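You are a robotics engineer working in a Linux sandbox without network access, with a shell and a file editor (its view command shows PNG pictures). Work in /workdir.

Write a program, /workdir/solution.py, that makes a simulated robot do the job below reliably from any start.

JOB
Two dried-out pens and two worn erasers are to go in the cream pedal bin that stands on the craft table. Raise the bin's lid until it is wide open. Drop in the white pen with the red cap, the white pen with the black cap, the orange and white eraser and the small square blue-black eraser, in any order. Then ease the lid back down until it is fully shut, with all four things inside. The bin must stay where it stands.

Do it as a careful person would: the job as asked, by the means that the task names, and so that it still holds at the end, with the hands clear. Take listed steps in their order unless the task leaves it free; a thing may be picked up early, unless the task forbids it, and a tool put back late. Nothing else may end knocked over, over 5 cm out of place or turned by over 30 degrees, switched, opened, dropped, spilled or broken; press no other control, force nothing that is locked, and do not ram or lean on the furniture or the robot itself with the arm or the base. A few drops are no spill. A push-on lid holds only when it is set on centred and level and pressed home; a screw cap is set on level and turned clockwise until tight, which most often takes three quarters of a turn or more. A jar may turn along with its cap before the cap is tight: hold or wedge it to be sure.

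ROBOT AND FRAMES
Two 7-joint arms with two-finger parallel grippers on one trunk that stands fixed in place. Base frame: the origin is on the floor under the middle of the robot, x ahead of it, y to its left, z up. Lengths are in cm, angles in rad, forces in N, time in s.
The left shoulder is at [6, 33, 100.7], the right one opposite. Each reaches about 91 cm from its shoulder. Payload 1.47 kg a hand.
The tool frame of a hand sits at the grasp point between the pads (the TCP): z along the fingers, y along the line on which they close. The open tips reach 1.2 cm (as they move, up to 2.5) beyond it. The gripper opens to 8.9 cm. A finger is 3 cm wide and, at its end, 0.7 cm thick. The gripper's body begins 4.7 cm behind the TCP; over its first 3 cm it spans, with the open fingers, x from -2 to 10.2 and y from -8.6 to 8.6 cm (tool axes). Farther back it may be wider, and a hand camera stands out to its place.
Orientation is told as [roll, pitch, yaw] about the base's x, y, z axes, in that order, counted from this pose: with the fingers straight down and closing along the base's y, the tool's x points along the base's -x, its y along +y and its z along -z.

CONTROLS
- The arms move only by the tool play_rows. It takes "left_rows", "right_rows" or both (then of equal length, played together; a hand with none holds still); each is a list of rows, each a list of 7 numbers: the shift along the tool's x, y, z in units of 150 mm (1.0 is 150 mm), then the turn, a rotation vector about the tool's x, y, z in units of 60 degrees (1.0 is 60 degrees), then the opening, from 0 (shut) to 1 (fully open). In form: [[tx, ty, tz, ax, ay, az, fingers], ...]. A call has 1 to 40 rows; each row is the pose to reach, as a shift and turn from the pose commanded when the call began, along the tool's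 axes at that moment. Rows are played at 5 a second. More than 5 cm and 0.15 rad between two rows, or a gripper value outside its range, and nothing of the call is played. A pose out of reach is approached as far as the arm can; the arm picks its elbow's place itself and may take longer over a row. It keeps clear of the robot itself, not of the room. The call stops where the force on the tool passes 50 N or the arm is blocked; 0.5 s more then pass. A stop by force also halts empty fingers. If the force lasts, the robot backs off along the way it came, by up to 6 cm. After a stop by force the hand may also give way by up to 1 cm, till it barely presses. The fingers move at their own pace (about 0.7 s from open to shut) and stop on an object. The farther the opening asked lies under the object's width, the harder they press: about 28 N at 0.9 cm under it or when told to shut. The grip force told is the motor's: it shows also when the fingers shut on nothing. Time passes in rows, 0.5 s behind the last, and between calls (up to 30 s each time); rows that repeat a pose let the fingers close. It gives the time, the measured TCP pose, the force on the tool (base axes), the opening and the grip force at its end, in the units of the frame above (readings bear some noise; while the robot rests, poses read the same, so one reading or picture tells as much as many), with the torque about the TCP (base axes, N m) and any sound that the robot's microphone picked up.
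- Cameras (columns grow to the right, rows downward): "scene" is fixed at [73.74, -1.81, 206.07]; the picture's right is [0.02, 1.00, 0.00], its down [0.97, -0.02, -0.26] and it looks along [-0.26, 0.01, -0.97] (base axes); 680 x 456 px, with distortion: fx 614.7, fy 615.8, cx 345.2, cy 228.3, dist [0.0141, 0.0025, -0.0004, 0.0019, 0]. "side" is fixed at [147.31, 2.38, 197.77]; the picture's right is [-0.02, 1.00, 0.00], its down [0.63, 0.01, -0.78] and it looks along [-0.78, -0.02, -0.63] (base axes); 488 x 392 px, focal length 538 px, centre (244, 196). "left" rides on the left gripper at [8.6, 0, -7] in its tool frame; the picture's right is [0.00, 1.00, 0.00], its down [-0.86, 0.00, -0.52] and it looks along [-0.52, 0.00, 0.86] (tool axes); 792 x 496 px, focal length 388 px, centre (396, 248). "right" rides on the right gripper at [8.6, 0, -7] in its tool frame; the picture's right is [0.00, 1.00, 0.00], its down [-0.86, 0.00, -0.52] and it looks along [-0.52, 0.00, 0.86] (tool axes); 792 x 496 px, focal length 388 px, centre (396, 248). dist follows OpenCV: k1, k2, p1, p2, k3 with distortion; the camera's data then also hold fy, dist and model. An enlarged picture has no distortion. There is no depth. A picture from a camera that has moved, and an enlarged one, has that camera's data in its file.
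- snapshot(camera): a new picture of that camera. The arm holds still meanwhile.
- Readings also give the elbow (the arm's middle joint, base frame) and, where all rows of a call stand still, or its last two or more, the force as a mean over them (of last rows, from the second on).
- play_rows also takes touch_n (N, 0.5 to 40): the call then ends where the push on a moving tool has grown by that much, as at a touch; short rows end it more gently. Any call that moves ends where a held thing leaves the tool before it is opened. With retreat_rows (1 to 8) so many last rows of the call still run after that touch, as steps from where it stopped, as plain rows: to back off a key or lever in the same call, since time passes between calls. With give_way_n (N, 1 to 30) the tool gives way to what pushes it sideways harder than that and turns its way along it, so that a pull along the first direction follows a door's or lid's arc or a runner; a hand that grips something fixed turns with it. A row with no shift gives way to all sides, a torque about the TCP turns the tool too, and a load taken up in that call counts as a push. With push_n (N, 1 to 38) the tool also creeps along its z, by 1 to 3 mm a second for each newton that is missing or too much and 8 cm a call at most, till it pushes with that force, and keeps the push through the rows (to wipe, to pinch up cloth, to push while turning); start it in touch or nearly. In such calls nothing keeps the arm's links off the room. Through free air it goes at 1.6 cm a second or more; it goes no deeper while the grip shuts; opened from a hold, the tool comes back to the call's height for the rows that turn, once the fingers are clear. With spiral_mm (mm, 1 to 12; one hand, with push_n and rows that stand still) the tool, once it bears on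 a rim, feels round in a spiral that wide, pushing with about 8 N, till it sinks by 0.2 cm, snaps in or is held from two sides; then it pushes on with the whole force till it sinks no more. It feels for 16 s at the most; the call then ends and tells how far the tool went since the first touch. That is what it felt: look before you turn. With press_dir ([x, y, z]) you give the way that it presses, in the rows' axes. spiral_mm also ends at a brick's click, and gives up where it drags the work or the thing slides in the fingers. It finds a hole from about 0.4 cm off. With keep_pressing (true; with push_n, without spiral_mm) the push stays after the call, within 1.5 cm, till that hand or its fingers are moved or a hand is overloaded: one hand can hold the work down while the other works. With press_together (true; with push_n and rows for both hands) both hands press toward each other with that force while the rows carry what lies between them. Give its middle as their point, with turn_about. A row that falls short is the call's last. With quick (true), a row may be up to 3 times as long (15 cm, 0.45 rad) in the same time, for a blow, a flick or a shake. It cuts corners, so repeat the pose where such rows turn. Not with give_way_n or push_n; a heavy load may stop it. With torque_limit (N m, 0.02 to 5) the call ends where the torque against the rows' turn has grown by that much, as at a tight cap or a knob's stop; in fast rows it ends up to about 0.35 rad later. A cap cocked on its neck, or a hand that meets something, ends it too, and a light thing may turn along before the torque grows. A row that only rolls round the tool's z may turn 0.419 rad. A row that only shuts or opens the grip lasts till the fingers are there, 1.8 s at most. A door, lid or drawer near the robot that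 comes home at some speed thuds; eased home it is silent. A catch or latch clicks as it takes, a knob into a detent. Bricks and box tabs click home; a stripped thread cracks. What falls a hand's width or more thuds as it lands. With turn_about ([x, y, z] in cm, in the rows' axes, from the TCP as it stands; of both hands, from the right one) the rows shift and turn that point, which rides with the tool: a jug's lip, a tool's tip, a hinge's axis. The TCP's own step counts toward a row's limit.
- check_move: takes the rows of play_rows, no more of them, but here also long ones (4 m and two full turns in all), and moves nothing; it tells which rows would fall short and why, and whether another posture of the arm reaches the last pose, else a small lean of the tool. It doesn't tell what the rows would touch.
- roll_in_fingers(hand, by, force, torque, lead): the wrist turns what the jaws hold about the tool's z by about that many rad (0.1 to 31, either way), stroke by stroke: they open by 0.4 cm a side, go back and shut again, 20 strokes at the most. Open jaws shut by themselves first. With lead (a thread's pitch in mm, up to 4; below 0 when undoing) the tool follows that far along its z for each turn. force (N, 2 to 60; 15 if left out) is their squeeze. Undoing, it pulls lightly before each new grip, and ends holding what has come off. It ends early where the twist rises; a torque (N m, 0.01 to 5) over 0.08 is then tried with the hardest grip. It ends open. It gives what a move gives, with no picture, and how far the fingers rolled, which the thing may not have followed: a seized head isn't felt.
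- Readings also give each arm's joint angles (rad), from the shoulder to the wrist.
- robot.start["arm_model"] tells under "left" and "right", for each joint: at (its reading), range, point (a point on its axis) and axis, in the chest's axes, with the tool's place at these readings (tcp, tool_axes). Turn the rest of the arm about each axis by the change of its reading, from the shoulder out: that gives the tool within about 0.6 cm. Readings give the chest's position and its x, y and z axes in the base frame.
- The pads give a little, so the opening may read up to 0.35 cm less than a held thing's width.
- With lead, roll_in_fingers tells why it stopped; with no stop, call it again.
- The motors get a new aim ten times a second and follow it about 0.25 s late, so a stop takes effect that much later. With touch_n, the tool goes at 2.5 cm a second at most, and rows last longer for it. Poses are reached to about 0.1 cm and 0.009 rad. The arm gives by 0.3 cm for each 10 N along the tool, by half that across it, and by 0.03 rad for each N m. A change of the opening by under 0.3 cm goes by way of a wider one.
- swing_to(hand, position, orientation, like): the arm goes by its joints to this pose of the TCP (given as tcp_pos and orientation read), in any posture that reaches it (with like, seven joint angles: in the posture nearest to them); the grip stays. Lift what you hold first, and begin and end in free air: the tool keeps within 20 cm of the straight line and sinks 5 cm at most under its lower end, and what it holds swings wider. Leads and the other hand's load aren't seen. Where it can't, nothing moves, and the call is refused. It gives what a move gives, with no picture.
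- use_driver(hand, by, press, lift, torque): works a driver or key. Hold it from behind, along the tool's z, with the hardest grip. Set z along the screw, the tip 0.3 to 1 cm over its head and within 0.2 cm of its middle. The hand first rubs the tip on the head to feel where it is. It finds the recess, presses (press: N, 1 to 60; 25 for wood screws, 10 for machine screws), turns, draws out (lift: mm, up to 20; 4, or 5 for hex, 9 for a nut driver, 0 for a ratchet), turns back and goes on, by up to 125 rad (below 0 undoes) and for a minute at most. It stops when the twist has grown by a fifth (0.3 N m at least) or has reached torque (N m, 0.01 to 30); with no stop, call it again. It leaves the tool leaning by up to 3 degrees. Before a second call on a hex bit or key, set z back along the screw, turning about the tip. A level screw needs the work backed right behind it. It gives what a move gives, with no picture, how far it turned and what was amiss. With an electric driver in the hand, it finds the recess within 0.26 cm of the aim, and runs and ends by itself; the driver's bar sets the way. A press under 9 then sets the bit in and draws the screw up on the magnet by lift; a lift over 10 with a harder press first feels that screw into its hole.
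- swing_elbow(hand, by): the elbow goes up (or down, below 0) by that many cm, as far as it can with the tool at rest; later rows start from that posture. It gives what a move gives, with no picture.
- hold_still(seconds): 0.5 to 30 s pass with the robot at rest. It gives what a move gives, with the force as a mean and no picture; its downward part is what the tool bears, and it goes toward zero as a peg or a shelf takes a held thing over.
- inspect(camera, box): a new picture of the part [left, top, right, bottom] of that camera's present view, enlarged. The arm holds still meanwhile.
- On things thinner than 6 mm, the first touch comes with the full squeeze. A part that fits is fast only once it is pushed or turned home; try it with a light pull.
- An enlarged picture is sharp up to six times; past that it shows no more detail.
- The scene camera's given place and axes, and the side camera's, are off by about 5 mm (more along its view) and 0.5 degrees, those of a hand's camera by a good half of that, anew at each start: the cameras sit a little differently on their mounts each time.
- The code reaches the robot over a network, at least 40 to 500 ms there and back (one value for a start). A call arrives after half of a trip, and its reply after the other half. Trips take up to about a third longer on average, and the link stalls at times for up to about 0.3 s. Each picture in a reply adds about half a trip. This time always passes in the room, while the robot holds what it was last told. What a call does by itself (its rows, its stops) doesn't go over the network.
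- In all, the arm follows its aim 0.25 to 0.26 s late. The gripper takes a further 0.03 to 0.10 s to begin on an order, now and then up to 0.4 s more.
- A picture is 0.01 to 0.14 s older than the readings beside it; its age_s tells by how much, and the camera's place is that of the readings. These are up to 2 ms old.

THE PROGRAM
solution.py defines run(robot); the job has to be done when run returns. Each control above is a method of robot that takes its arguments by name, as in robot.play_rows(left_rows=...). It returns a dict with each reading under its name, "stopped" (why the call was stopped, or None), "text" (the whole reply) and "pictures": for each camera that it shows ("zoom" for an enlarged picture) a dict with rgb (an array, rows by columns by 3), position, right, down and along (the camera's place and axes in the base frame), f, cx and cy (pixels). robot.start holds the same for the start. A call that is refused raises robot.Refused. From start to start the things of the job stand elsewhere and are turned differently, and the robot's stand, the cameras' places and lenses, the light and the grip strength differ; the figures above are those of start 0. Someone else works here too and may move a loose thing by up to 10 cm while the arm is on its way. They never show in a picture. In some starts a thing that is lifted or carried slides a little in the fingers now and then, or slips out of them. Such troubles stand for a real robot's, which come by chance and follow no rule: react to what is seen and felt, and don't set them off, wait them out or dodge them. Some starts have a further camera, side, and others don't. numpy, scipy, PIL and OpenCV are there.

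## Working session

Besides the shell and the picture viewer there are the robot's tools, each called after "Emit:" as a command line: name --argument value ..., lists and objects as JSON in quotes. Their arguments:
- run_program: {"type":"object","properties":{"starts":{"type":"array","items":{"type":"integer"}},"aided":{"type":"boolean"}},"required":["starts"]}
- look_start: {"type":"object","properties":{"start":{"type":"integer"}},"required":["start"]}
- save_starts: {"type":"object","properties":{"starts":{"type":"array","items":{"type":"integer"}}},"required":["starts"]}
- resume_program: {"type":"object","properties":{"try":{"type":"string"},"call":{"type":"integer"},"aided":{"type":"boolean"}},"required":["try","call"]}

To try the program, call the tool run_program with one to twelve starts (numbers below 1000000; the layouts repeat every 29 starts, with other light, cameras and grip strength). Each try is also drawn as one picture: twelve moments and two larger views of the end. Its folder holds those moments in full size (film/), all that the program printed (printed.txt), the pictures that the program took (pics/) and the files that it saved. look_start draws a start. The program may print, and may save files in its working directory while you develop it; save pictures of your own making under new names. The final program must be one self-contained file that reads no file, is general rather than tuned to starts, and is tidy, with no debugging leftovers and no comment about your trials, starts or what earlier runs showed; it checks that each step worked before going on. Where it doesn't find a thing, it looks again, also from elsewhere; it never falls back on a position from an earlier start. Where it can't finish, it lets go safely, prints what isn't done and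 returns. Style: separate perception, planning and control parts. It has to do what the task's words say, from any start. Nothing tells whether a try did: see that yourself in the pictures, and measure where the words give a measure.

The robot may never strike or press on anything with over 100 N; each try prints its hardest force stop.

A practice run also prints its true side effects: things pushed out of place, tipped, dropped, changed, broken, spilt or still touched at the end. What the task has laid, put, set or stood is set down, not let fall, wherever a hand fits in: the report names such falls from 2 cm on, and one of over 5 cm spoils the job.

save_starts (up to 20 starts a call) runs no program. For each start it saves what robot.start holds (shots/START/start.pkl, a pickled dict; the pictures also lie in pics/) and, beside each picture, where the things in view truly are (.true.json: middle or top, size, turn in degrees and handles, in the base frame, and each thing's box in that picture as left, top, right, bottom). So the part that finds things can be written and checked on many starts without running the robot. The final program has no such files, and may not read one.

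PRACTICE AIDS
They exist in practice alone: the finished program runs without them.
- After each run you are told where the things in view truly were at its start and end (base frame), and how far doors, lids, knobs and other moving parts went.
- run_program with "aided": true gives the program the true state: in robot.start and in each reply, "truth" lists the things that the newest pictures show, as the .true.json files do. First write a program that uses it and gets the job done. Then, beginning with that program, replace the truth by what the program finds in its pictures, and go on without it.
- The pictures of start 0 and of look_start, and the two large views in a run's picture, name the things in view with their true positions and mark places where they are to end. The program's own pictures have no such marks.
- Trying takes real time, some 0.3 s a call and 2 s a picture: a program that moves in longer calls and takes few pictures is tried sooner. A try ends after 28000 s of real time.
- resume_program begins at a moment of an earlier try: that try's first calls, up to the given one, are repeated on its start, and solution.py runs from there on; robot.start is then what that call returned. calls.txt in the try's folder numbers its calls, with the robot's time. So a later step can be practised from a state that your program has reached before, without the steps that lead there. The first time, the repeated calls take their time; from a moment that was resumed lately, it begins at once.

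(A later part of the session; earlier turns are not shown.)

```bash
cd /workdir; for r in runs/063_*; do echo "== $r"; cat $r/log.txt | cut -c1-330; done | grep -v "^cpu\|^$" | head -120; cat dev/verify.py; python dev/verify.py 063
```

```text
== runs/063_start186
L(53,-10) L(53,-10) BIN 54.55 -1.81 yaw 257.5 (+90: -12.5) n=6 
ARC left c0.8 0>94 t=62 seen 96 AFAR 
red ca t=76 (36.1 21.5 90 s1.00) 0.3/s1.00 0.3/s1.00 r c3.7 q0[0,0,0,0,0] w1.13 R2.0^120 g <thud> 
black  t=142 (37.1 -29.1 89 s1.00) 0.1/s1.00 0.2/s0.99 r c2.4 q0[0,0,0,0,0] w1.11 R0.6^120 g <thud> 
orange t=183 (46.7 25.6 -134 s1.00) 0.1/s1.00 0.1/s1.00 l c4.4 q0[0,0,0,0,0] w2.21 R2.0^121 g g g <thud> 
blue-b t=252 (43.1 -38.0 33 s0.84) 0.3/s0.94 0.3/s0.94 r c2.4 q0[0,-1,0,0,0] NOGRIP AFAR 
blue-b t=286 (49.1 -32.5 24 s0.63) 0.9/s0.72 (48.7 -31.5 22 s0.92) r c2.2 q1[0,0,0,0,0] w2.79 R0.6^118 g <thud> 
ARC left c0.6 94>0 t=382 seen 0 
== runs/063_start187
L(49,7) L(49,7) BIN 49.81 -0.86 yaw 97.1 (+90: -172.9) n=6 
ARC right c0.8 0>94 t=78 seen 93 AFAR 
red ca t=94 (31.1 26.4 90 s1.00) 0.4/s1.00 0.3/s1.00 r c3.2 q0[0,0,0,0,0] w1.12 R0.9^120 g g <thud> 
black  t=159 (32.0 -24.2 89 s0.99) 0.1/s1.00 0.2/s1.00 r c4.4 q0[0,-2,0,0,0] w1.11 R1.4^121 g <thud> 
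orange t=227 (44.0 31.1 -60 s1.00) 0.4/s0.99 0.4/s0.97 l c2.2 q0[0,0,0,0,0] w2.19 R0.4^119 g <thud> 
blue-b t=272 (35.4 -36.1 -0 s0.85) 0.4/s0.91 0.4/s0.86 r c5.7 q0[0,2,0,0,0] w2.82 R2.6^120 g <thud> 
ARC right c0.5 94>0 t=399 seen 0 
== runs/063_start188
L(68,-6) L(68,-6) BIN 59.14 -6.53 yaw 5.1 (+90: 95.1) n=6 
ARC left c1.0 0>94 t=90 seen 94 AFAR 
red ca t=105 (41.0 31.4 90 s1.00) 0.3/s0.99 0.5/s0.78 l c4.4 q0[0,0,0,0,0] w1.11 R1.0^126 g <thud> 
black  t=198 (42.4 -19.1 89 s1.00) 0.4/s1.00 0.4/s1.00 r c5.0 q0[0,2,0,0,0] w1.13 R1.0^120 g <thud> 
orange t=280 (40.4 21.8 6 s0.98) 0.2/s0.98 0.2/s0.95 l c5.3 q1[0,-1,0,0,0] NOGRIP AFAR 
orange t=344 (41.0 16.0 11 s0.97) 0.5/s1.00 0.4/s1.00 l c3.8 q0[0,0,0,0,0] w2.22 R0.8^118 g g <thud> 
blue-b t=418 (60.4 -32.0 1 s0.62) 0.3/s0.92 0.2/s0.52 r c3.6 q0[0,0,0,0,0] w2.83 <thud> 
  NOTARR t=448 right the held thing left th [-0.   0.   0.2] [-0.5, 0.0, 0.3] w0.00 NOTIN [ 59. -32.  76.] AFAR 
blue-b t=453 (54.7 -28.9 78 s0.59) 0.2/s0.90 0.2/s0.94 r c5.0 q1[0,0,0,0,0] w2.81 R0.6^117 g g <thud> 
ARC left c1.2 94>0 t=611 seen 0 
== runs/063_start189
L(67,1) L(67,1) BIN 58.71 2.30 yaw 352.8 (+90: 82.8) n=6 
ARC left c1.1 0>94 t=79 seen 94 AFAR 
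red ca t=92 (40.8 31.8 90 s1.00) 0.4/s1.00 0.3/s0.71 l c4.8 q0[0,3,0,0,0] w1.12 R0.7^118 g <thud> 
black  t=162 (42.2 -19.1 89 s1.00) 0.3/s1.00 0.4/s1.00 r c3.1 q0[0,0,0,0,0] w1.10 R0.7^118 g g <thud> 
orange t=239 (40.5 22.2 -0 s1.00) 0.4/s0.99 0.3/s0.95 l c7.1 q1[0,0,0,0,0] w6.35 R0.7^117 g g g g g <thud> 
blue-b t=313 (51.2 -23.7 4 s0.91) 0.0/s0.64 0.1/s0.84 r c3.1 q1[0,0,0,0,0] NOGRIP AFAR 
blue-b t=365 (50.8 -29.4 4 s0.77) 0.7/s0.91 0.7/s0.85 r c3.7 q0[0,0,0,0,0] w2.81 R0.8^121 g g g <thud> 
ARC right c0.6 94>0 t=490 seen 0 
== runs/063_start190
L(57,-5) L(57,-5) BIN 65.17 -4.69 yaw 181.4 (+90: -88.6) n=6 
ARC right c7.8 0>94 t=72 seen 93 AFAR 
red ca t=90 (46.3 26.7 90 s1.00) 0.4/s1.00 0.4/s1.00 r c3.2 q0[0,2,0,0,0] w1.13 R1.0^119 g <thud> 
black  t=141 (47.1 -24.3 90 s1.00) 0.4/s0.97 0.4/s0.78 r c3.2 q0[0,0,0,0,0] w1.12 R0.8^117 g <thud> 
orange t=200 (46.4 9.0 148 s1.00) 0.3/s1.00 0.4/s1.00 r c3.2 q0[0,0,0,0,0] w2.20 R1.0^119 g <thud> 
blue-b t=256 (45.1 -13.6 19 s0.87) 0.1/s0.88 0.2/s0.90 l c4.0 q0[0,0,-1,0,0] w2.80 R0.9^118 g <thud> 
ARC right c7.6 94>0 t=370 seen 0 
== runs/063_start191
L(52,-30) L(52,-30) BIN 60.13 -30.15 yaw 180.6 (+90: -89.4) n=6 
ARC right c4.8 0>94 t=53 seen 94 AFAR 
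red ca t=65 (41.1 2.4 90 s0.99) (41.2 1.3 90 s1.00) (41.1 1.2 90 s1.00) r c2.3 q0[0,0,0,0,0] w1.14 R0.7^119 g <thud> 
black  t=119 (42.2 -49.2 89 s1.00) 0.6/s1.00 0.7/s1.00 r c4.1 q0[0,-1,-5,0,0] w1.23 R1.0^120 g <thud> 
orange t=165 (64.2 -13.8 18 s0.85) 0.6/s1.00 0.6/s0.98 r c13.6 q1[-2,-3,-6,0,0] w6.51 R0.5^118 g <thud> 
blue-b t=220 (47.3 -51.8 32 s0.94) 0.5/s0.84 0.4/s0.88 r c4.5 q0[0,2,0,0,0] w2.86 R1.0^118 g <thud> 
ARC right c4.3 94>0 t=335 seen 0 
== runs/063_start192
L(47,-9) L(47,-9) BIN 48.20 -0.72 yaw 262.2 (+90: -7.8) n=6 
ARC left c0.9 0>94 t=72 seen 94 AFAR 
red ca t=86 (36.1 26.8 90 s1.00) 0.2/s0.98 0.2/s0.87 l c6.9 q0[0,0,0,-1,0] w1.13 R3.8^120 g <thud> 
black  t=164 (37.4 -24.3 89 s1.00) 0.6/s0.99 0.6/s0.97 r c2.2 q0[0,0,0,0,0] w1.15 R0.7^119 g <thud> 
orange t=220 (47.7 40.3 -116 s1.00) 0.2/s1.00 0.2/s0.99 l c7.3 q0[0,0,0,0,0] w2.20 R4.0^121 g <thud> 
blue-b t=294 (42.2 -42.6 -6 s0.71) 0.6/s0.93 0.6/s0.92 r c2.1 q1[0,0,0,0,0] NOGRIP AFAR 
blue-b t=327 (34.2 -49.6 8 s0.89) (35.6 -49.5 7 s0.90) (35.6 -49.6 8 s0.88) r c2.9 q1[0,0,0,0,0] w2.86 R0.7^118 g <thud> 
ARC left c0.7 94>0 t=438 seen 0 
== runs/063_start193
L(59,16) L(59,16) BIN 58.53 7.07 yaw 87.9 (+90: 177.9) n=6 
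ARC right c0.9 0>94 t=74 seen 94 AFAR 
red ca t=92 (56.2 36.9 91 s1.00) 0.2/s0.99 0.3/s0.85 l c2.8 q0[0,0,0,0,0] w1.12 R1.2^118 g <thud> 
black  t=145 (57.4 -14.1 90 s0.88) 0.2/s0.83 0.4/s0.78 r c11.2 q0[0,-1,0,0,0] w1.09 R7.9^147 g <thud> 
orange t=221 (67.7 24.3 172 s0.96) 0.7/s1.00 0.7/s1.00 l c8.9 q0[5,0,0,0,0] w2.19 DRAW [0.5 0. ] R1.0^118 g <thud> 
blue-b t=276 (66.0 -30.1 63 s0.88) 0.2/s0.91 0.2/s0.90 r c11.0 q1[0,0,0,0,0] w2.78 R7.8^151 g <thud> 
ARC right c0.7 94>0 t=401 seen 0 
== runs/063_start194
L(70,12) L(70,12) BIN 61.99 10.32 yaw 14.8 (+90: 104.8) n=6 
ARC left c0.6 0>94 t=89 seen 95 AFAR 
red ca t=102 (46.1 36.7 90 s1.00) 0.2/s0.95 0.2/s0.80 l c3.3 q0[0,0,0,0,0] w1.13 R0.8^119 g g g <thud> 
black  t=174 (47.1 -13.9 89 s1.00) 0.1/s0.86 0.3/s0.81 r c7.0 q0[0,0,0,0,0] w1.12 R1.1^122 g g g g <thud> 
orange t=264 (41.8 21.4 -139 s0.58) 0.8/s0.84 0.8/s0.86 l c4.7 q0[0,2,0,0,0] w2.20 R0.9^120 g g <thud> 
blue-b t=338 (46.2 -23.9 18 s0.93) 0.0/s0.82 0.1/s0.88 r c6.3 q1[0,0,0,0,0] w2.81 R0.7^117 
  NOTARR t=396 right the held thing left th [ -3.6 -20.6  -3.3] [-0.5, 0.8, 0.0] w0.00 <thud> NOTRAVEL right NOTIN [ 59. -14.  76.] AFAR 
blue-b t=401 (55.1 -20.3 65 s0.86) 0.5/s0.92 0.5/s0.91 r c5.9 q1[0,0,0,0,0] w2.84 R0.6^117 g <thud> 
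ARC left c0.7 94>0 t=537 seen 0 
== runs/063_start195
L(52,14) L(52,14) L(61,5) BIN 52.88 5.75 yaw 97.1 (+90: -172.9) n=7 
ARC right c0.7 0>94 t=78 seen 93 AFAR 
red ca t=98 (36.1 31.9 90 s1.00) 0.2/s1.00 0.1/s0.89 l c2.7 q0[0,0,0,0,0] w1.12 R0.6^119 g g <thud> 
black  t=160 (37.0 -19.1 89 s1.00) 0.3/s1.00 0.4/s1.00 r c5.1 q0[0,0,0,0,0] w1.12 R2.2^117 g <thud> 
orange t=232 (46.0 42.0 58 s0.84) 0.5/s1.00 0.5/s1.00 l c2.6 q0[0,0,0,0,0] w2.15 R0.6^118 g g <thud> 
blue-b t=296 (43.8 -23.0 13 s0.90) 0.4/s0.91 0.3/s0.90 r c5.2 q0[0,0,0,0,0] w2.80 R2.0^123 g <thud> 
ARC right c0.8 94>0 t=424 seen 0 
== runs/063_start196
L(44,13) L(44,13) BIN 43.42 4.74 yaw 87.7 (+90: 177.7) n=6 
ARC right c1.0 0>94 t=63 seen 94 AFAR 
red ca t=86 (36.0 31.7 89 s1.00) 0.1/s1.00 0.1/s0.95 l c3.4 q0[0,2,0,0,0] w1.12 R0.8^118 g <thud> 
black  t=141 (37.0 -19.0 89 s1.00) 0.1/s1.00 0.2/s0.96 r c8.8 q0[0,-1,0,0,0] w1.13 R5.1^144 g g <thud> 
orange t=223 (43.7 28.8 -151 s1.00) 0.4/s1.00 0.5/s0.99 l c2.8 q0[0,0,0,0,0] w2.22 R0.6^118 g <thud> 
blue-b t=276 (49.6 -33.4 13 s0.88) 0.1/s0.71 0.1/s0.83 r c7.7 q1[0,0,0,0,0] w2.80 R4.8^140 g <thud> 
ARC right c0.9 94>0 t=414 seen 0 
== runs/063_start197
L(53,-10) L(53,-10) BIN 52.99 -1.21 yaw 268.2 (+90: -1.8) n=6 
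ARC left c0.9 0>94 t=66 seen 95 AFAR 
red ca t=84 (36.1 26.3 90 s1.00) 0.7/s0.98 0.7/s0.80 l c5.4 q0[0,0,0,0,0] w1.12 R2.1^118 g <thud> 
black  t=157 (37.1 -24.1 89 s1.00) 0.2/s1.00 0.3/s1.00 r c2.5 q0[0,0,0,0,0] w1.12 R0.9^119 g <thud> 
orange t=207 (47.1 16.1 108 s1.00) 0.4/s1.00 0.3/s0.99 l c7.9 q0[0,-2,0,0,0] w2.22 R3.8^118 g g <thud> 
blue-b t=292 (36.6 -37.0 19 s0.84) 0.1/s0.85 0.1/s0.84 r c3.2 q1[0,2,0,0,0] w2.79 R0.6^118 g <thud> 
ARC left c0.6 94>0 t=400 seen 0 
"""verify.py RUN : crop of the bin's floor in the last scene picture with the lid open, and of the last picture."""
import sys,glob,json,re,numpy as np,cv2
run=sys.argv[1]
tiles=[]
for d in sorted(glob.glob(f'runs/{run}_start*'),key=lambda s:int(s.split('start')[-1])):
    ps=sorted(glob.glob(d+'/pics/*_scene.png'))
    a,b=cv2.imread(ps[-2]),cv2.imread(ps[-1]); j=json.load(open(ps[-2][:-4]+'.json'))
    # bin's mouth: where the last picture is much lighter than the one before
    ch=cv2.GaussianBlur((np.log(b.astype(np.float32)+4)-np.log(a.astype(np.float32)+4)).mean(-1),(0,0),25)
    y,x=np.unravel_index(ch.argmax(),ch.shape)
    r=75
    pad=lambda im:cv2.copyMakeBorder(im,r,r,r,r,cv2.BORDER_CONSTANT)[y:y+2*r,x:x+2*r]
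    t=(np.clip(pad(a)/255.*1.6,0,1)**0.6*255).astype(np.uint8)
    t=cv2.resize(t,(390,390),interpolation=cv2.INTER_CUBIC)
    t[-100:,-100:]=cv2.resize(pad(b),(100,100),interpolation=cv2.INTER_AREA)
    cv2.putText(t,d.split('start')[-1],(4,22),0,0.8,(0,255,255),2)
    tiles.append(t)
while len(tiles)%4: tiles.append(0*tiles[0])
cv2.imwrite(f'view/verify_{run}.png',np.vstack([np.hstack(tiles[i:i+4]) for i in range(0,len(tiles),4)]))
```

View /workdir/view/verify_063.png

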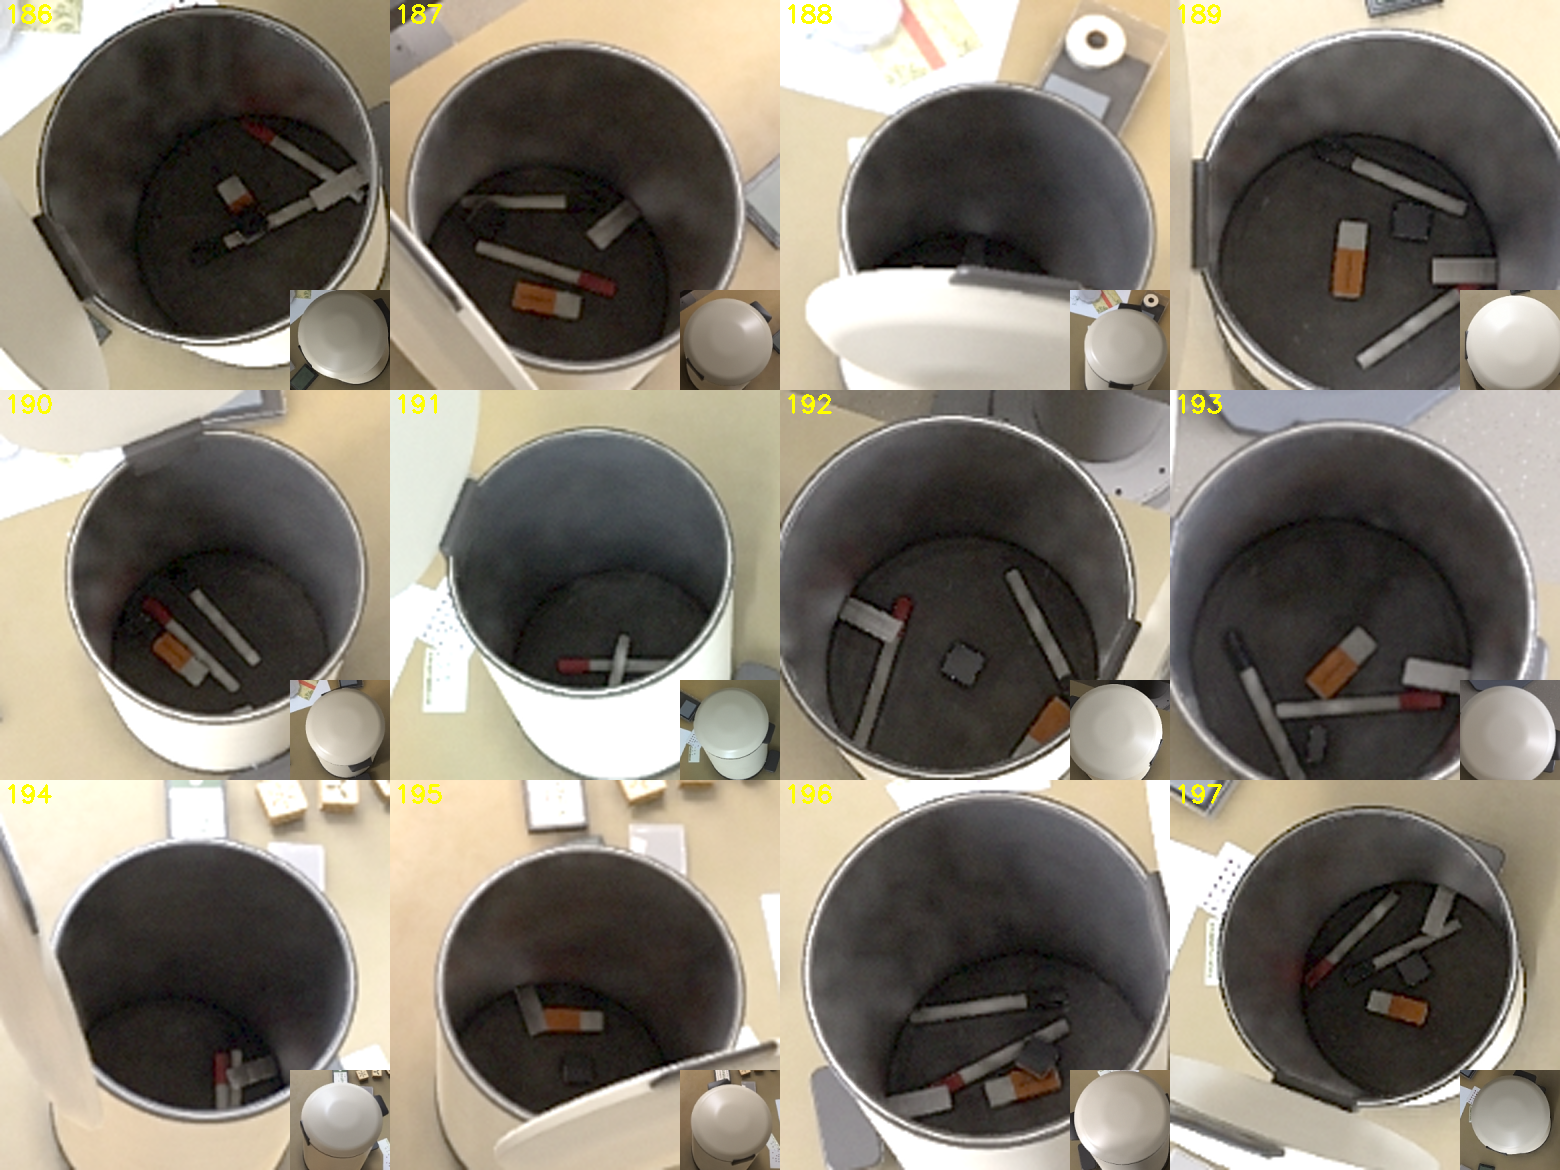

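View /workdir/view/verify_059.png

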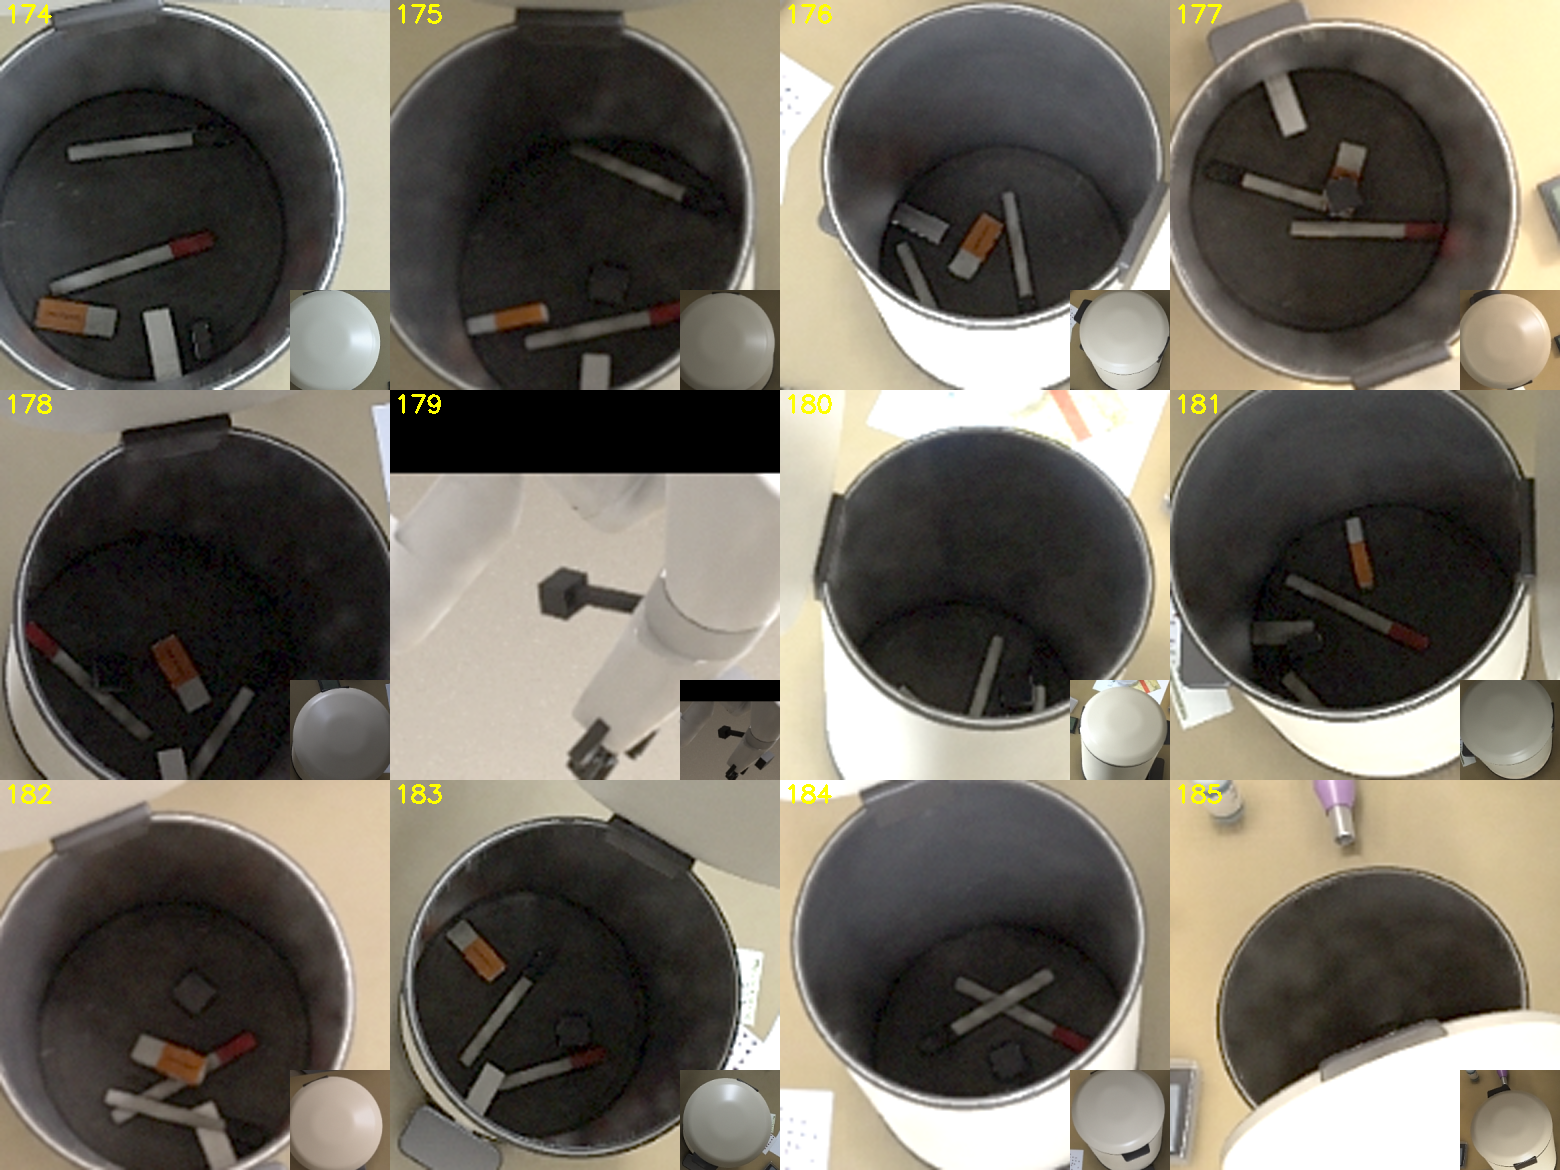

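Emit:
run_program --starts '[198,199,200,201,202,203,204,205,206,207,208,209]'

```text
start 198: the program ran to its end; ended at 468 s after 169 calls; force stops 0; side effects: none; picture: runs/064_start198/film.png
truly, at the start (base frame, cm): pedal bin lid middle [45.8, 5.9, 112.3], turned to -0.0 degrees (shut 0.0, open 94.0); eraser middle [45.4, 42.7, 76.6], turned 13.0 degrees; pedal bin middle [45.8, 5.8, 93.2], turned -161.0 degrees; navy eraser block middle [45.5, -35.2, 76.6], turned -143.0 degrees; black fine liner middle [37.1, -19.7, 76.6], turned 0.0 degrees; red fine liner middle [36.0, 31.4, 76.6], turned 0.0 degrees
truly, at the end (base frame, cm): pedal bin lid middle [45.8, 5.9, 112.3], turned to -0.0 degrees (shut 0.0, open 94.0); eraser middle [46.1, 9.0, 80.2], turned 6.0 degrees; pedal bin middle [45.8, 5.8, 93.2], turned -161.0 degrees; navy eraser block middle [46.7, 2.7, 79.8], turned -133.0 degrees
truly, parts that move: pedal bin lid turns from 0 (shut) to 94 (open) degrees: -0 at the start, -0 to 94 on the way, -0 at the end; pedal turns from 0 (shut) to 6 (open) degrees: -0 at the start, -0 to -0 on the way, -0 at the end; heat tool switch slides from 0 (shut) to 8 (open) mm: 0 at the start, 0 to 0 on the way, 0 at the end; stamp cleaner pump slides from 0 (shut) to 6 (open) mm: -0 at the start, -0 to -0 on the way, -0 at the end; stamping platform lid turns from 0 (shut) to 115 (open) degrees: -0.2 at the start, -0.2 to -0.2 on the way, -0.2 at the end; embossing machine crank turns from 0 (shut) to 360 (open) degrees: 0 at the start, 0 to 0 on the way, 0 at the end; seal press lever turns from 24 (shut) to 0 (open) degrees: 24 at the start, 24 to 24 on the way, 24 at the end
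Done: all four things are in the bin and its lid is shut.

start 199: the program ran to its end; ended at 422 s after 135 calls; force stops 0; side effects: none; picture: runs/064_start199/film.png
truly, at the start (base frame, cm): pedal bin lid middle [56.8, -11.9, 112.3], turned to -0.0 degrees (shut 0.0, open 94.0); eraser middle [60.6, 29.9, 76.6], turned -30.0 degrees; pedal bin middle [56.8, -11.8, 93.2], turned 3.0 degrees; navy eraser block middle [68.5, -35.5, 76.6], turned 39.0 degrees; black fine liner middle [47.1, -34.7, 76.6], turned 0.0 degrees; red fine liner middle [46.0, 16.4, 76.6], turned 0.0 degrees
truly, at the end (base frame, cm): pedal bin lid middle [56.8, -11.9, 112.3], turned to -0.0 degrees (shut 0.0, open 94.0); eraser middle [59.2, -4.0, 79.0], turned 120.0 degrees; pedal bin middle [56.8, -11.8, 93.2], turned 3.0 degrees; navy eraser block middle [60.1, -13.6, 79.0], turned 117.0 degrees; black fine liner middle [52.7, -9.5, 79.0], turned -47.0 degrees; red fine liner middle [60.1, -19.9, 79.0], turned -65.0 degrees
truly, parts that move: pedal bin lid turns from 0 (shut) to 94 (open) degrees: -0 at the start, -0 to 94 on the way, -0 at the end; pedal turns from 0 (shut) to 6 (open) degrees: -0 at the start, -0 to -0 on the way, -0 at the end; stamping platform lid turns from 0 (shut) to 115 (open) degrees: -0.2 at the start, -0.2 to -0.2 on the way, -0.2 at the end; heat tool switch slides from 0 (shut) to 8 (open) mm: 0 at the start, 0 to 0 on the way, 0 at the end; stamp cleaner pump slides from 0 (shut) to 6 (open) mm: -0 at the start, -0 to -0 on the way, -0 at the end
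Done: all four things are in the bin and its lid is shut.

start 200: the program ran to its end; ended at 526 s after 180 calls; force stops 0; side effects: none; picture: runs/064_start200/film.png
truly, at the start (base frame, cm): pedal bin lid middle [67.1, -1.0, 112.3], turned to -0.0 degrees (shut 0.0, open 94.0); eraser middle [44.2, 11.0, 76.6], turned -80.0 degrees; pedal bin middle [67.0, -1.0, 93.2], turned 93.0 degrees; navy eraser block middle [57.6, -27.4, 76.6], turned -130.0 degrees; black fine liner middle [47.1, -24.7, 76.6], turned 0.0 degrees; red fine liner middle [46.0, 26.4, 76.6], turned 0.0 degrees
truly, at the end (base frame, cm): pedal bin lid middle [67.1, -1.0, 112.3], turned to -0.0 degrees (shut 0.0, open 94.0); eraser middle [70.9, -10.1, 79.0], turned 25.0 degrees; pedal bin middle [67.0, -1.0, 93.2], turned 93.0 degrees; navy eraser block middle [68.1, 3.6, 79.5], turned 156.0 degrees
truly, parts that move: pedal bin lid turns from 0 (shut) to 94 (open) degrees: -0 at the start, -0 to 94 on the way, -0 at the end; pedal turns from 0 (shut) to 6 (open) degrees: -0 at the start, -0 to -0 on the way, -0 at the end; stamping platform lid turns from 0 (shut) to 115 (open) degrees: -0.2 at the start, -0.2 to -0.2 on the way, -0.2 at the end; stamp cleaner pump slides from 0 (shut) to 6 (open) mm: -0 at the start, -0 to -0 on the way, -0 at the end
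Done: all four things are in the bin and its lid is shut.

start 201: the program ran to its end; ended at 375 s after 117 calls; force stops 0; side effects: none; picture: runs/064_start201/film.png
truly, at the start (base frame, cm): pedal bin lid middle [58.9, 2.7, 112.3], turned to -0.0 degrees (shut 0.0, open 94.0); eraser middle [50.6, 28.5, 76.6], turned -15.0 degrees; pedal bin middle [58.9, 2.8, 93.2], turned -3.0 degrees; navy eraser block middle [36.6, -7.1, 76.6], turned -4.0 degrees; black fine liner middle [42.1, -19.7, 76.6], turned 0.0 degrees; red fine liner middle [41.0, 31.4, 76.6], turned 0.0 degrees
truly, at the end (base frame, cm): pedal bin lid middle [58.9, 2.7, 112.3], turned to -0.0 degrees (shut 0.0, open 94.0); eraser middle [58.2, -0.4, 79.0], turned -7.0 degrees; pedal bin middle [58.9, 2.8, 93.2], turned -4.0 degrees; navy eraser block middle [60.1, 5.1, 79.6], turned -111.0 degrees; black fine liner middle [62.8, -0.8, 79.7], turned 163.0 degrees; red fine liner middle [59.7, 4.1, 79.0], turned -109.0 degrees
truly, parts that move: pedal bin lid turns from 0 (shut) to 94 (open) degrees: -0 at the start, -0 to 94 on the way, -0 at the end; pedal turns from 0 (shut) to 6 (open) degrees: -0 at the start, -0 to -0 on the way, -0 at the end; stamping platform lid turns from 0 (shut) to 115 (open) degrees: -0.2 at the start, -0.2 to -0.2 on the way, -0.2 at the end; heat tool switch slides from 0 (shut) to 8 (open) mm: 0 at the start, 0 to 0 on the way, 0 at the end; stamp cleaner pump slides from 0 (shut) to 6 (open) mm: -0 at the start, -0 to -0 on the way, -0 at the end
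Done: all four things are in the bin and its lid is shut.

start 202: the program ran to its end; ended at 481 s after 173 calls; force stops 0; side effects: none; picture: runs/064_start202/film.png
truly, at the start (base frame, cm): pedal bin lid middle [63.0, 4.6, 112.3], turned to -0.0 degrees (shut 0.0, open 94.0); eraser middle [57.7, 24.3, 76.6], turned 65.0 degrees; pedal bin middle [62.9, 4.6, 93.2], turned 76.0 degrees; navy eraser block middle [62.2, -33.1, 76.6], turned 55.0 degrees; black fine liner middle [52.1, -19.7, 76.6], turned 0.0 degrees; red fine liner middle [51.0, 31.4, 76.6], turned 0.0 degrees
truly, at the end (base frame, cm): pedal bin lid middle [63.0, 4.6, 112.3], turned to -0.0 degrees (shut 0.0, open 94.0); eraser middle [64.0, 4.1, 79.0], turned -115.0 degrees; pedal bin middle [62.9, 4.6, 93.2], turned 76.0 degrees; navy eraser block middle [62.2, 5.8, 79.6], turned -18.0 degrees
truly, parts that move: pedal bin lid turns from 0 (shut) to 94 (open) degrees: -0 at the start, -0 to 94 on the way, -0 at the end; pedal turns from 0 (shut) to 6 (open) degrees: -0 at the start, -0 to -0 on the way, -0 at the end; stamp cleaner pump slides from 0 (shut) to 6 (open) mm: -0 at the start, -0 to -0 on the way, -0 at the end; heat tool switch slides from 0 (shut) to 8 (open) mm: 0 at the start, 0 to 0 on the way, 0 at the end; stamping platform lid turns from 0 (shut) to 115 (open) degrees: -0.2 at the start, -0.2 to -0.2 on the way, -0.2 at the end
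Done: all four things are in the bin and its lid is shut.

start 203: the program ran to its end; ended at 545 s after 177 calls; force stops 0; side effects: none; picture: runs/064_start203/film.png
truly, at the start (base frame, cm): pedal bin lid middle [58.8, -0.7, 112.3], turned to -0.0 degrees (shut 0.0, open 94.0); eraser middle [51.3, 19.9, 76.6], turned -24.0 degrees; pedal bin middle [58.7, -0.7, 93.2], turned 103.0 degrees; navy eraser block middle [56.0, -28.4, 76.6], turned 63.0 degrees; black fine liner middle [47.1, -24.7, 76.6], turned 0.0 degrees; red fine liner middle [46.0, 26.4, 76.6], turned 0.0 degrees
truly, at the end (base frame, cm): pedal bin lid middle [58.8, -0.7, 112.3], turned to -0.0 degrees (shut 0.0, open 94.0); eraser middle [60.4, -0.6, 79.0], turned -40.0 degrees; pedal bin middle [58.7, -0.7, 93.2], turned 103.0 degrees; navy eraser block middle [53.1, 5.6, 79.0], turned -134.0 degrees
truly, parts that move: pedal bin lid turns from 0 (shut) to 94 (open) degrees: -0 at the start, -0 to 94 on the way, -0 at the end; pedal turns from 0 (shut) to 6 (open) degrees: -0 at the start, -0 to -0 on the way, -0 at the end; heat tool switch slides from 0 (shut) to 8 (open) mm: 0 at the start, 0 to 0 on the way, 0 at the end; stamp cleaner pump slides from 0 (shut) to 6 (open) mm: -0 at the start, -0 to -0 on the way, -0 at the end
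Done: all four things are in the bin and its lid is shut.

start 204: the program ran to its end; ended at 546 s after 179 calls; force stops 0; side effects: none; picture: runs/064_start204/film.png
truly, at the start (base frame, cm): pedal bin lid middle [58.9, -10.8, 112.3], turned to -0.0 degrees (shut 0.0, open 94.0); eraser middle [45.5, 26.2, 76.6], turned 66.0 degrees; pedal bin middle [58.8, -10.8, 93.2], turned 87.0 degrees; navy eraser block middle [36.6, -27.6, 76.6], turned 168.0 degrees; black fine liner middle [42.1, -39.7, 76.6], turned 0.0 degrees; red fine liner middle [41.0, 11.4, 76.6], turned 0.0 degrees
truly, at the end (base frame, cm): pedal bin lid middle [58.9, -10.8, 112.3], turned to -0.0 degrees (shut 0.0, open 94.0); eraser middle [62.1, -16.0, 79.0], turned 40.0 degrees; pedal bin middle [58.8, -10.8, 93.2], turned 87.0 degrees; navy eraser block middle [61.5, -5.9, 79.0], turned 70.0 degrees
truly, parts that move: pedal bin lid turns from 0 (shut) to 94 (open) degrees: -0 at the start, -0 to 94 on the way, -0 at the end; pedal turns from 0 (shut) to 6 (open) degrees: -0 at the start, -0 to -0 on the way, -0 at the end; heat tool switch slides from 0 (shut) to 8 (open) mm: 0 at the start, 0 to 0 on the way, 0 at the end; stamp cleaner pump slides from 0 (shut) to 6 (open) mm: -0 at the start, -0 to -0 on the way, -0 at the end; stamping platform lid turns from 0 (shut) to 115 (open) degrees: -0.2 at the start, -0.2 to -0.2 on the way, -0.2 at the end
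Done: all four things are in the bin and its lid is shut.

start 205: the program ran to its end; ended at 543 s after 178 calls; force stops 0; side effects: none; picture: runs/064_start205/film.png
truly, at the start (base frame, cm): pedal bin lid middle [57.8, 1.2, 112.3], turned to -0.0 degrees (shut 0.0, open 94.0); eraser middle [59.1, 32.6, 76.6], turned 172.0 degrees; pedal bin middle [57.7, 1.2, 93.2], turned 88.0 degrees; navy eraser block middle [54.7, -32.6, 76.6], turned 27.0 degrees; black fine liner middle [47.1, -24.7, 76.6], turned 0.0 degrees; red fine liner middle [46.0, 26.4, 76.6], turned 0.0 degrees
truly, at the end (base frame, cm): pedal bin lid middle [57.8, 1.2, 112.3], turned to -0.0 degrees (shut 0.0, open 94.0); eraser middle [57.8, 3.8, 79.0], turned 79.0 degrees; pedal bin middle [57.7, 1.2, 93.2], turned 88.0 degrees; navy eraser block middle [60.2, -1.5, 79.0], turned 10.0 degrees
truly, parts that move: pedal bin lid turns from 0 (shut) to 94 (open) degrees: -0 at the start, -0 to 94 on the way, -0 at the end; pedal turns from 0 (shut) to 6 (open) degrees: -0 at the start, -0 to -0 on the way, -0 at the end; heat tool switch slides from 0 (shut) to 8 (open) mm: 0 at the start, 0 to 0 on the way, 0 at the end; stamp cleaner pump slides from 0 (shut) to 6 (open) mm: -0 at the start, -0 to -0 on the way, -0 at the end; stamping platform lid turns from 0 (shut) to 115 (open) degrees: -0.2 at the start, -0.2 to -0.2 on the way, -0.2 at the end
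The blue-black eraser has slipped out of the fingers.
Done: all four things are in the bin and its lid is shut.

start 206: the program ran to its end; ended at 373 s after 147 calls; force stops 0; side effects: none; picture: runs/064_start206/film.png
truly, at the start (base frame, cm): pedal bin lid middle [53.7, 4.9, 112.3], turned to -0.0 degrees (shut 0.0, open 94.0); eraser middle [44.4, 42.0, 76.6], turned 177.0 degrees; pedal bin middle [53.8, 4.9, 93.2], turned -85.0 degrees; navy eraser block middle [45.9, -31.1, 76.6], turned 143.0 degrees; black fine liner middle [37.1, -19.7, 76.6], turned 0.0 degrees; red fine liner middle [36.0, 31.4, 76.6], turned 0.0 degrees
truly, at the end (base frame, cm): pedal bin lid middle [53.7, 4.9, 112.3], turned to -0.0 degrees (shut 0.0, open 94.0); eraser middle [50.8, 4.3, 79.0], turned 95.0 degrees; pedal bin middle [53.8, 4.9, 93.2], turned -85.0 degrees; navy eraser block middle [52.8, 5.0, 80.1], turned 59.0 degrees
truly, parts that move: pedal bin lid turns from 0 (shut) to 94 (open) degrees: -0 at the start, -0 to 94 on the way, -0 at the end; pedal turns from 0 (shut) to 6 (open) degrees: -0 at the start, -0 to -0 on the way, -0 at the end; heat tool switch slides from 0 (shut) to 8 (open) mm: 0 at the start, 0 to 0 on the way, 0 at the end; stamp cleaner pump slides from 0 (shut) to 6 (open) mm: -0 at the start, -0 to -0 on the way, -0 at the end; stamping platform lid turns from 0 (shut) to 115 (open) degrees: -0.2 at the start, -0.2 to -0.2 on the way, -0.2 at the end; seal press lever turns from 24 (shut) to 0 (open) degrees: 24 at the start, 24 to 24 on the way, 24 at the end
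Done: all four things are in the bin and its lid is shut.

start 207: the program ran to its end; ended at 411 s after 137 calls; force stops 0; side effects: none; picture: runs/064_start207/film.png
truly, at the start (base frame, cm): pedal bin lid middle [51.1, -0.5, 112.3], turned to -0.0 degrees (shut 0.0, open 94.0); eraser middle [41.4, 34.3, 76.6], turned 127.0 degrees; pedal bin middle [51.1, -0.4, 93.2], turned 0.0 degrees; navy eraser block middle [42.6, -19.9, 76.6], turned -39.0 degrees; black fine liner middle [32.1, -24.7, 76.6], turned 0.0 degrees; red fine liner middle [31.0, 26.4, 76.6], turned 0.0 degrees
truly, at the end (base frame, cm): pedal bin lid middle [51.1, -0.5, 112.3], turned to -0.0 degrees (shut 0.0, open 94.0); eraser middle [51.3, -4.3, 79.5], turned 18.0 degrees; pedal bin middle [51.1, -0.4, 93.2], turned 0.0 degrees; navy eraser block middle [50.5, -0.7, 79.0], turned 36.0 degrees; black fine liner middle [56.6, -3.8, 79.8], turned 169.0 degrees; red fine liner middle [51.6, -2.7, 79.0], turned 111.0 degrees
truly, parts that move: pedal bin lid turns from 0 (shut) to 94 (open) degrees: -0 at the start, -0 to 94 on the way, -0 at the end; pedal turns from 0 (shut) to 6 (open) degrees: -0 at the start, -0 to -0 on the way, -0 at the end; stamping platform lid turns from 0 (shut) to 115 (open) degrees: -0.2 at the start, -0.2 to -0.2 on the way, -0.2 at the end; stamp cleaner pump slides from 0 (shut) to 6 (open) mm: -0 at the start, -0 to -0 on the way, -0 at the end; heat tool switch slides from 0 (shut) to 8 (open) mm: 0 at the start, 0 to 0 on the way, 0 at the end
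Done: all four things are in the bin and its lid is shut.

start 208: the program ran to its end; ended at 341 s after 133 calls; force stops 0; side effects: none; picture: runs/064_start208/film.png
truly, at the start (base frame, cm): pedal bin lid middle [53.2, -11.2, 112.3], turned to -0.0 degrees (shut 0.0, open 94.0); eraser middle [44.9, 31.3, 76.6], turned -4.0 degrees; pedal bin middle [53.3, -11.2, 93.2], turned -83.0 degrees; navy eraser block middle [56.4, -34.4, 76.6], turned 66.0 degrees; black fine liner middle [37.1, -24.7, 76.6], turned 0.0 degrees; red fine liner middle [36.0, 26.4, 76.6], turned 0.0 degrees
truly, at the end (base frame, cm): pedal bin lid middle [53.2, -11.2, 112.3], turned to -0.0 degrees (shut 0.0, open 94.0); eraser middle [48.3, -5.6, 79.5], turned 135.0 degrees; pedal bin middle [53.3, -11.2, 93.2], turned -83.0 degrees; navy eraser block middle [50.8, -9.8, 79.0], turned 25.0 degrees; black fine liner middle [53.8, -12.8, 79.0], turned 124.0 degrees
truly, parts that move: pedal bin lid turns from 0 (shut) to 94 (open) degrees: -0 at the start, -0 to 94 on the way, -0 at the end; pedal turns from 0 (shut) to 6 (open) degrees: -0 at the start, -0 to -0 on the way, -0 at the end; heat tool switch slides from 0 (shut) to 8 (open) mm: 0 at the start, 0 to 0 on the way, 0 at the end; stamp cleaner pump slides from 0 (shut) to 6 (open) mm: -0 at the start, -0 to -0 on the way, -0 at the end; stamping platform lid turns from 0 (shut) to 115 (open) degrees: -0.2 at the start, -0.2 to -0.2 on the way, -0.2 at the end; seal press lever turns from 24 (shut) to 0 (open) degrees: 24 at the start, 24 to 24 on the way, 24 at the end
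Done: all four things are in the bin and its lid is shut.

start 209: the program ran to its end; ended at 403 s after 148 calls; force stops 0; side effects: none; picture: runs/064_start209/film.png
truly, at the start (base frame, cm): pedal bin lid middle [50.8, -4.8, 112.3], turned to -0.0 degrees (shut 0.0, open 94.0); eraser middle [32.0, -0.7, 76.6], turned 151.0 degrees; pedal bin middle [50.8, -4.7, 93.2], turned 9.0 degrees; navy eraser block middle [42.8, -28.7, 76.6], turned -174.0 degrees; black fine liner middle [37.1, -29.7, 76.6], turned 0.0 degrees; red fine liner middle [36.0, 21.4, 76.6], turned 0.0 degrees
truly, at the end (base frame, cm): pedal bin lid middle [50.8, -4.8, 112.3], turned to -0.0 degrees (shut 0.0, open 94.0); eraser middle [51.1, -3.8, 79.0], turned -177.0 degrees; pedal bin middle [50.8, -4.7, 93.2], turned 9.0 degrees; navy eraser block middle [51.1, -8.0, 79.0], turned -171.0 degrees; black fine liner middle [46.5, -6.2, 79.0], turned 20.0 degrees; red fine liner middle [56.1, -6.6, 79.0], turned 140.0 degrees
truly, parts that move: pedal bin lid turns from 0 (shut) to 94 (open) degrees: -0 at the start, -0 to 94 on the way, -0 at the end; pedal turns from 0 (shut) to 6 (open) degrees: -0 at the start, -0 to -0 on the way, -0 at the end; stamping platform lid turns from 0 (shut) to 115 (open) degrees: -0.2 at the start, -0.2 to -0.2 on the way, -0.2 at the end; heat tool switch slides from 0 (shut) to 8 (open) mm: 0 at the start, 0 to 0 on the way, 0 at the end; stamp cleaner pump slides from 0 (shut) to 6 (open) mm: -0 at the start, -0 to -0 on the way, -0 at the end
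Done: all four things are in the bin and its lid is shut.
```

```bash
cd /workdir; grep -H "NOTARR\|NOGRIP\|NOTIN\|NOPLAN\|NOTRAVEL\|LIDWAY\|ANEW\|BEND\|REPLAN\|None\|GAINED\|notgained" runs/064_*/log.txt | sed 's/runs.064_start//; s/.log.txt//' | cut -c1-260; grep -h "BIN" runs/064_*/log.txt | sed 's/.*n=//' | tr '\n' ' '; python dev/verify.py 064
```

```text
198:orange t=217 (45.7 42.6 14 s1.00) 0.2/s1.00 0.1/s1.00 l c2.7 q0[0,1,0,0,0] NOGRIP AFAR 
200:orange t=263 (44.4 11.8 -78 s1.00) 0.9/s0.99 0.9/s0.94 l c5.7 q0[0,2,0,0,0] NOGRIP AFAR 
202:orange t=234 (58.3 25.8 67 s0.97) (57.8 24.2 67 s1.00) (57.8 24.3 66 s0.95) l c6.9 q0[0,4,0,0,0] NOGRIP AFAR 
203:blue-b t=350 (56.2 -28.6 62 s0.89) 0.1/s0.85 0.0/s0.70 r c5.0 q0[0,0,0,0,0] NOGRIP AFAR 
204:blue-b t=325 (36.9 -27.9 -9 s0.83) 0.5/s0.79 0.6/s0.84 r c4.3 q1[0,0,-1,0,0] NOGRIP AFAR 
205:  NOTARR t=344 right the held thing left th [  3.3 -16.   -6.5] [-0.4, 0.8, 2.6] w0.00 <thud> NOTRAVEL right NOTIN [ 62. -17.  76.] AFAR 
205:  NOTARR t=397 right None [-0.2 -0.2 -0.5] [-0.1, 0.2, -0.4] w5.02 r c4.0 q1[0,0,0,0,0] NOGRIP 
206:blue-b t=230 (45.7 -31.0 54 s0.91) 0.2/s0.94 0.2/s0.93 r c2.4 q0[0,0,0,0,0] NOGRIP AFAR 
6  6  6  6  6  6  6  6  6  6  6  6  
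```

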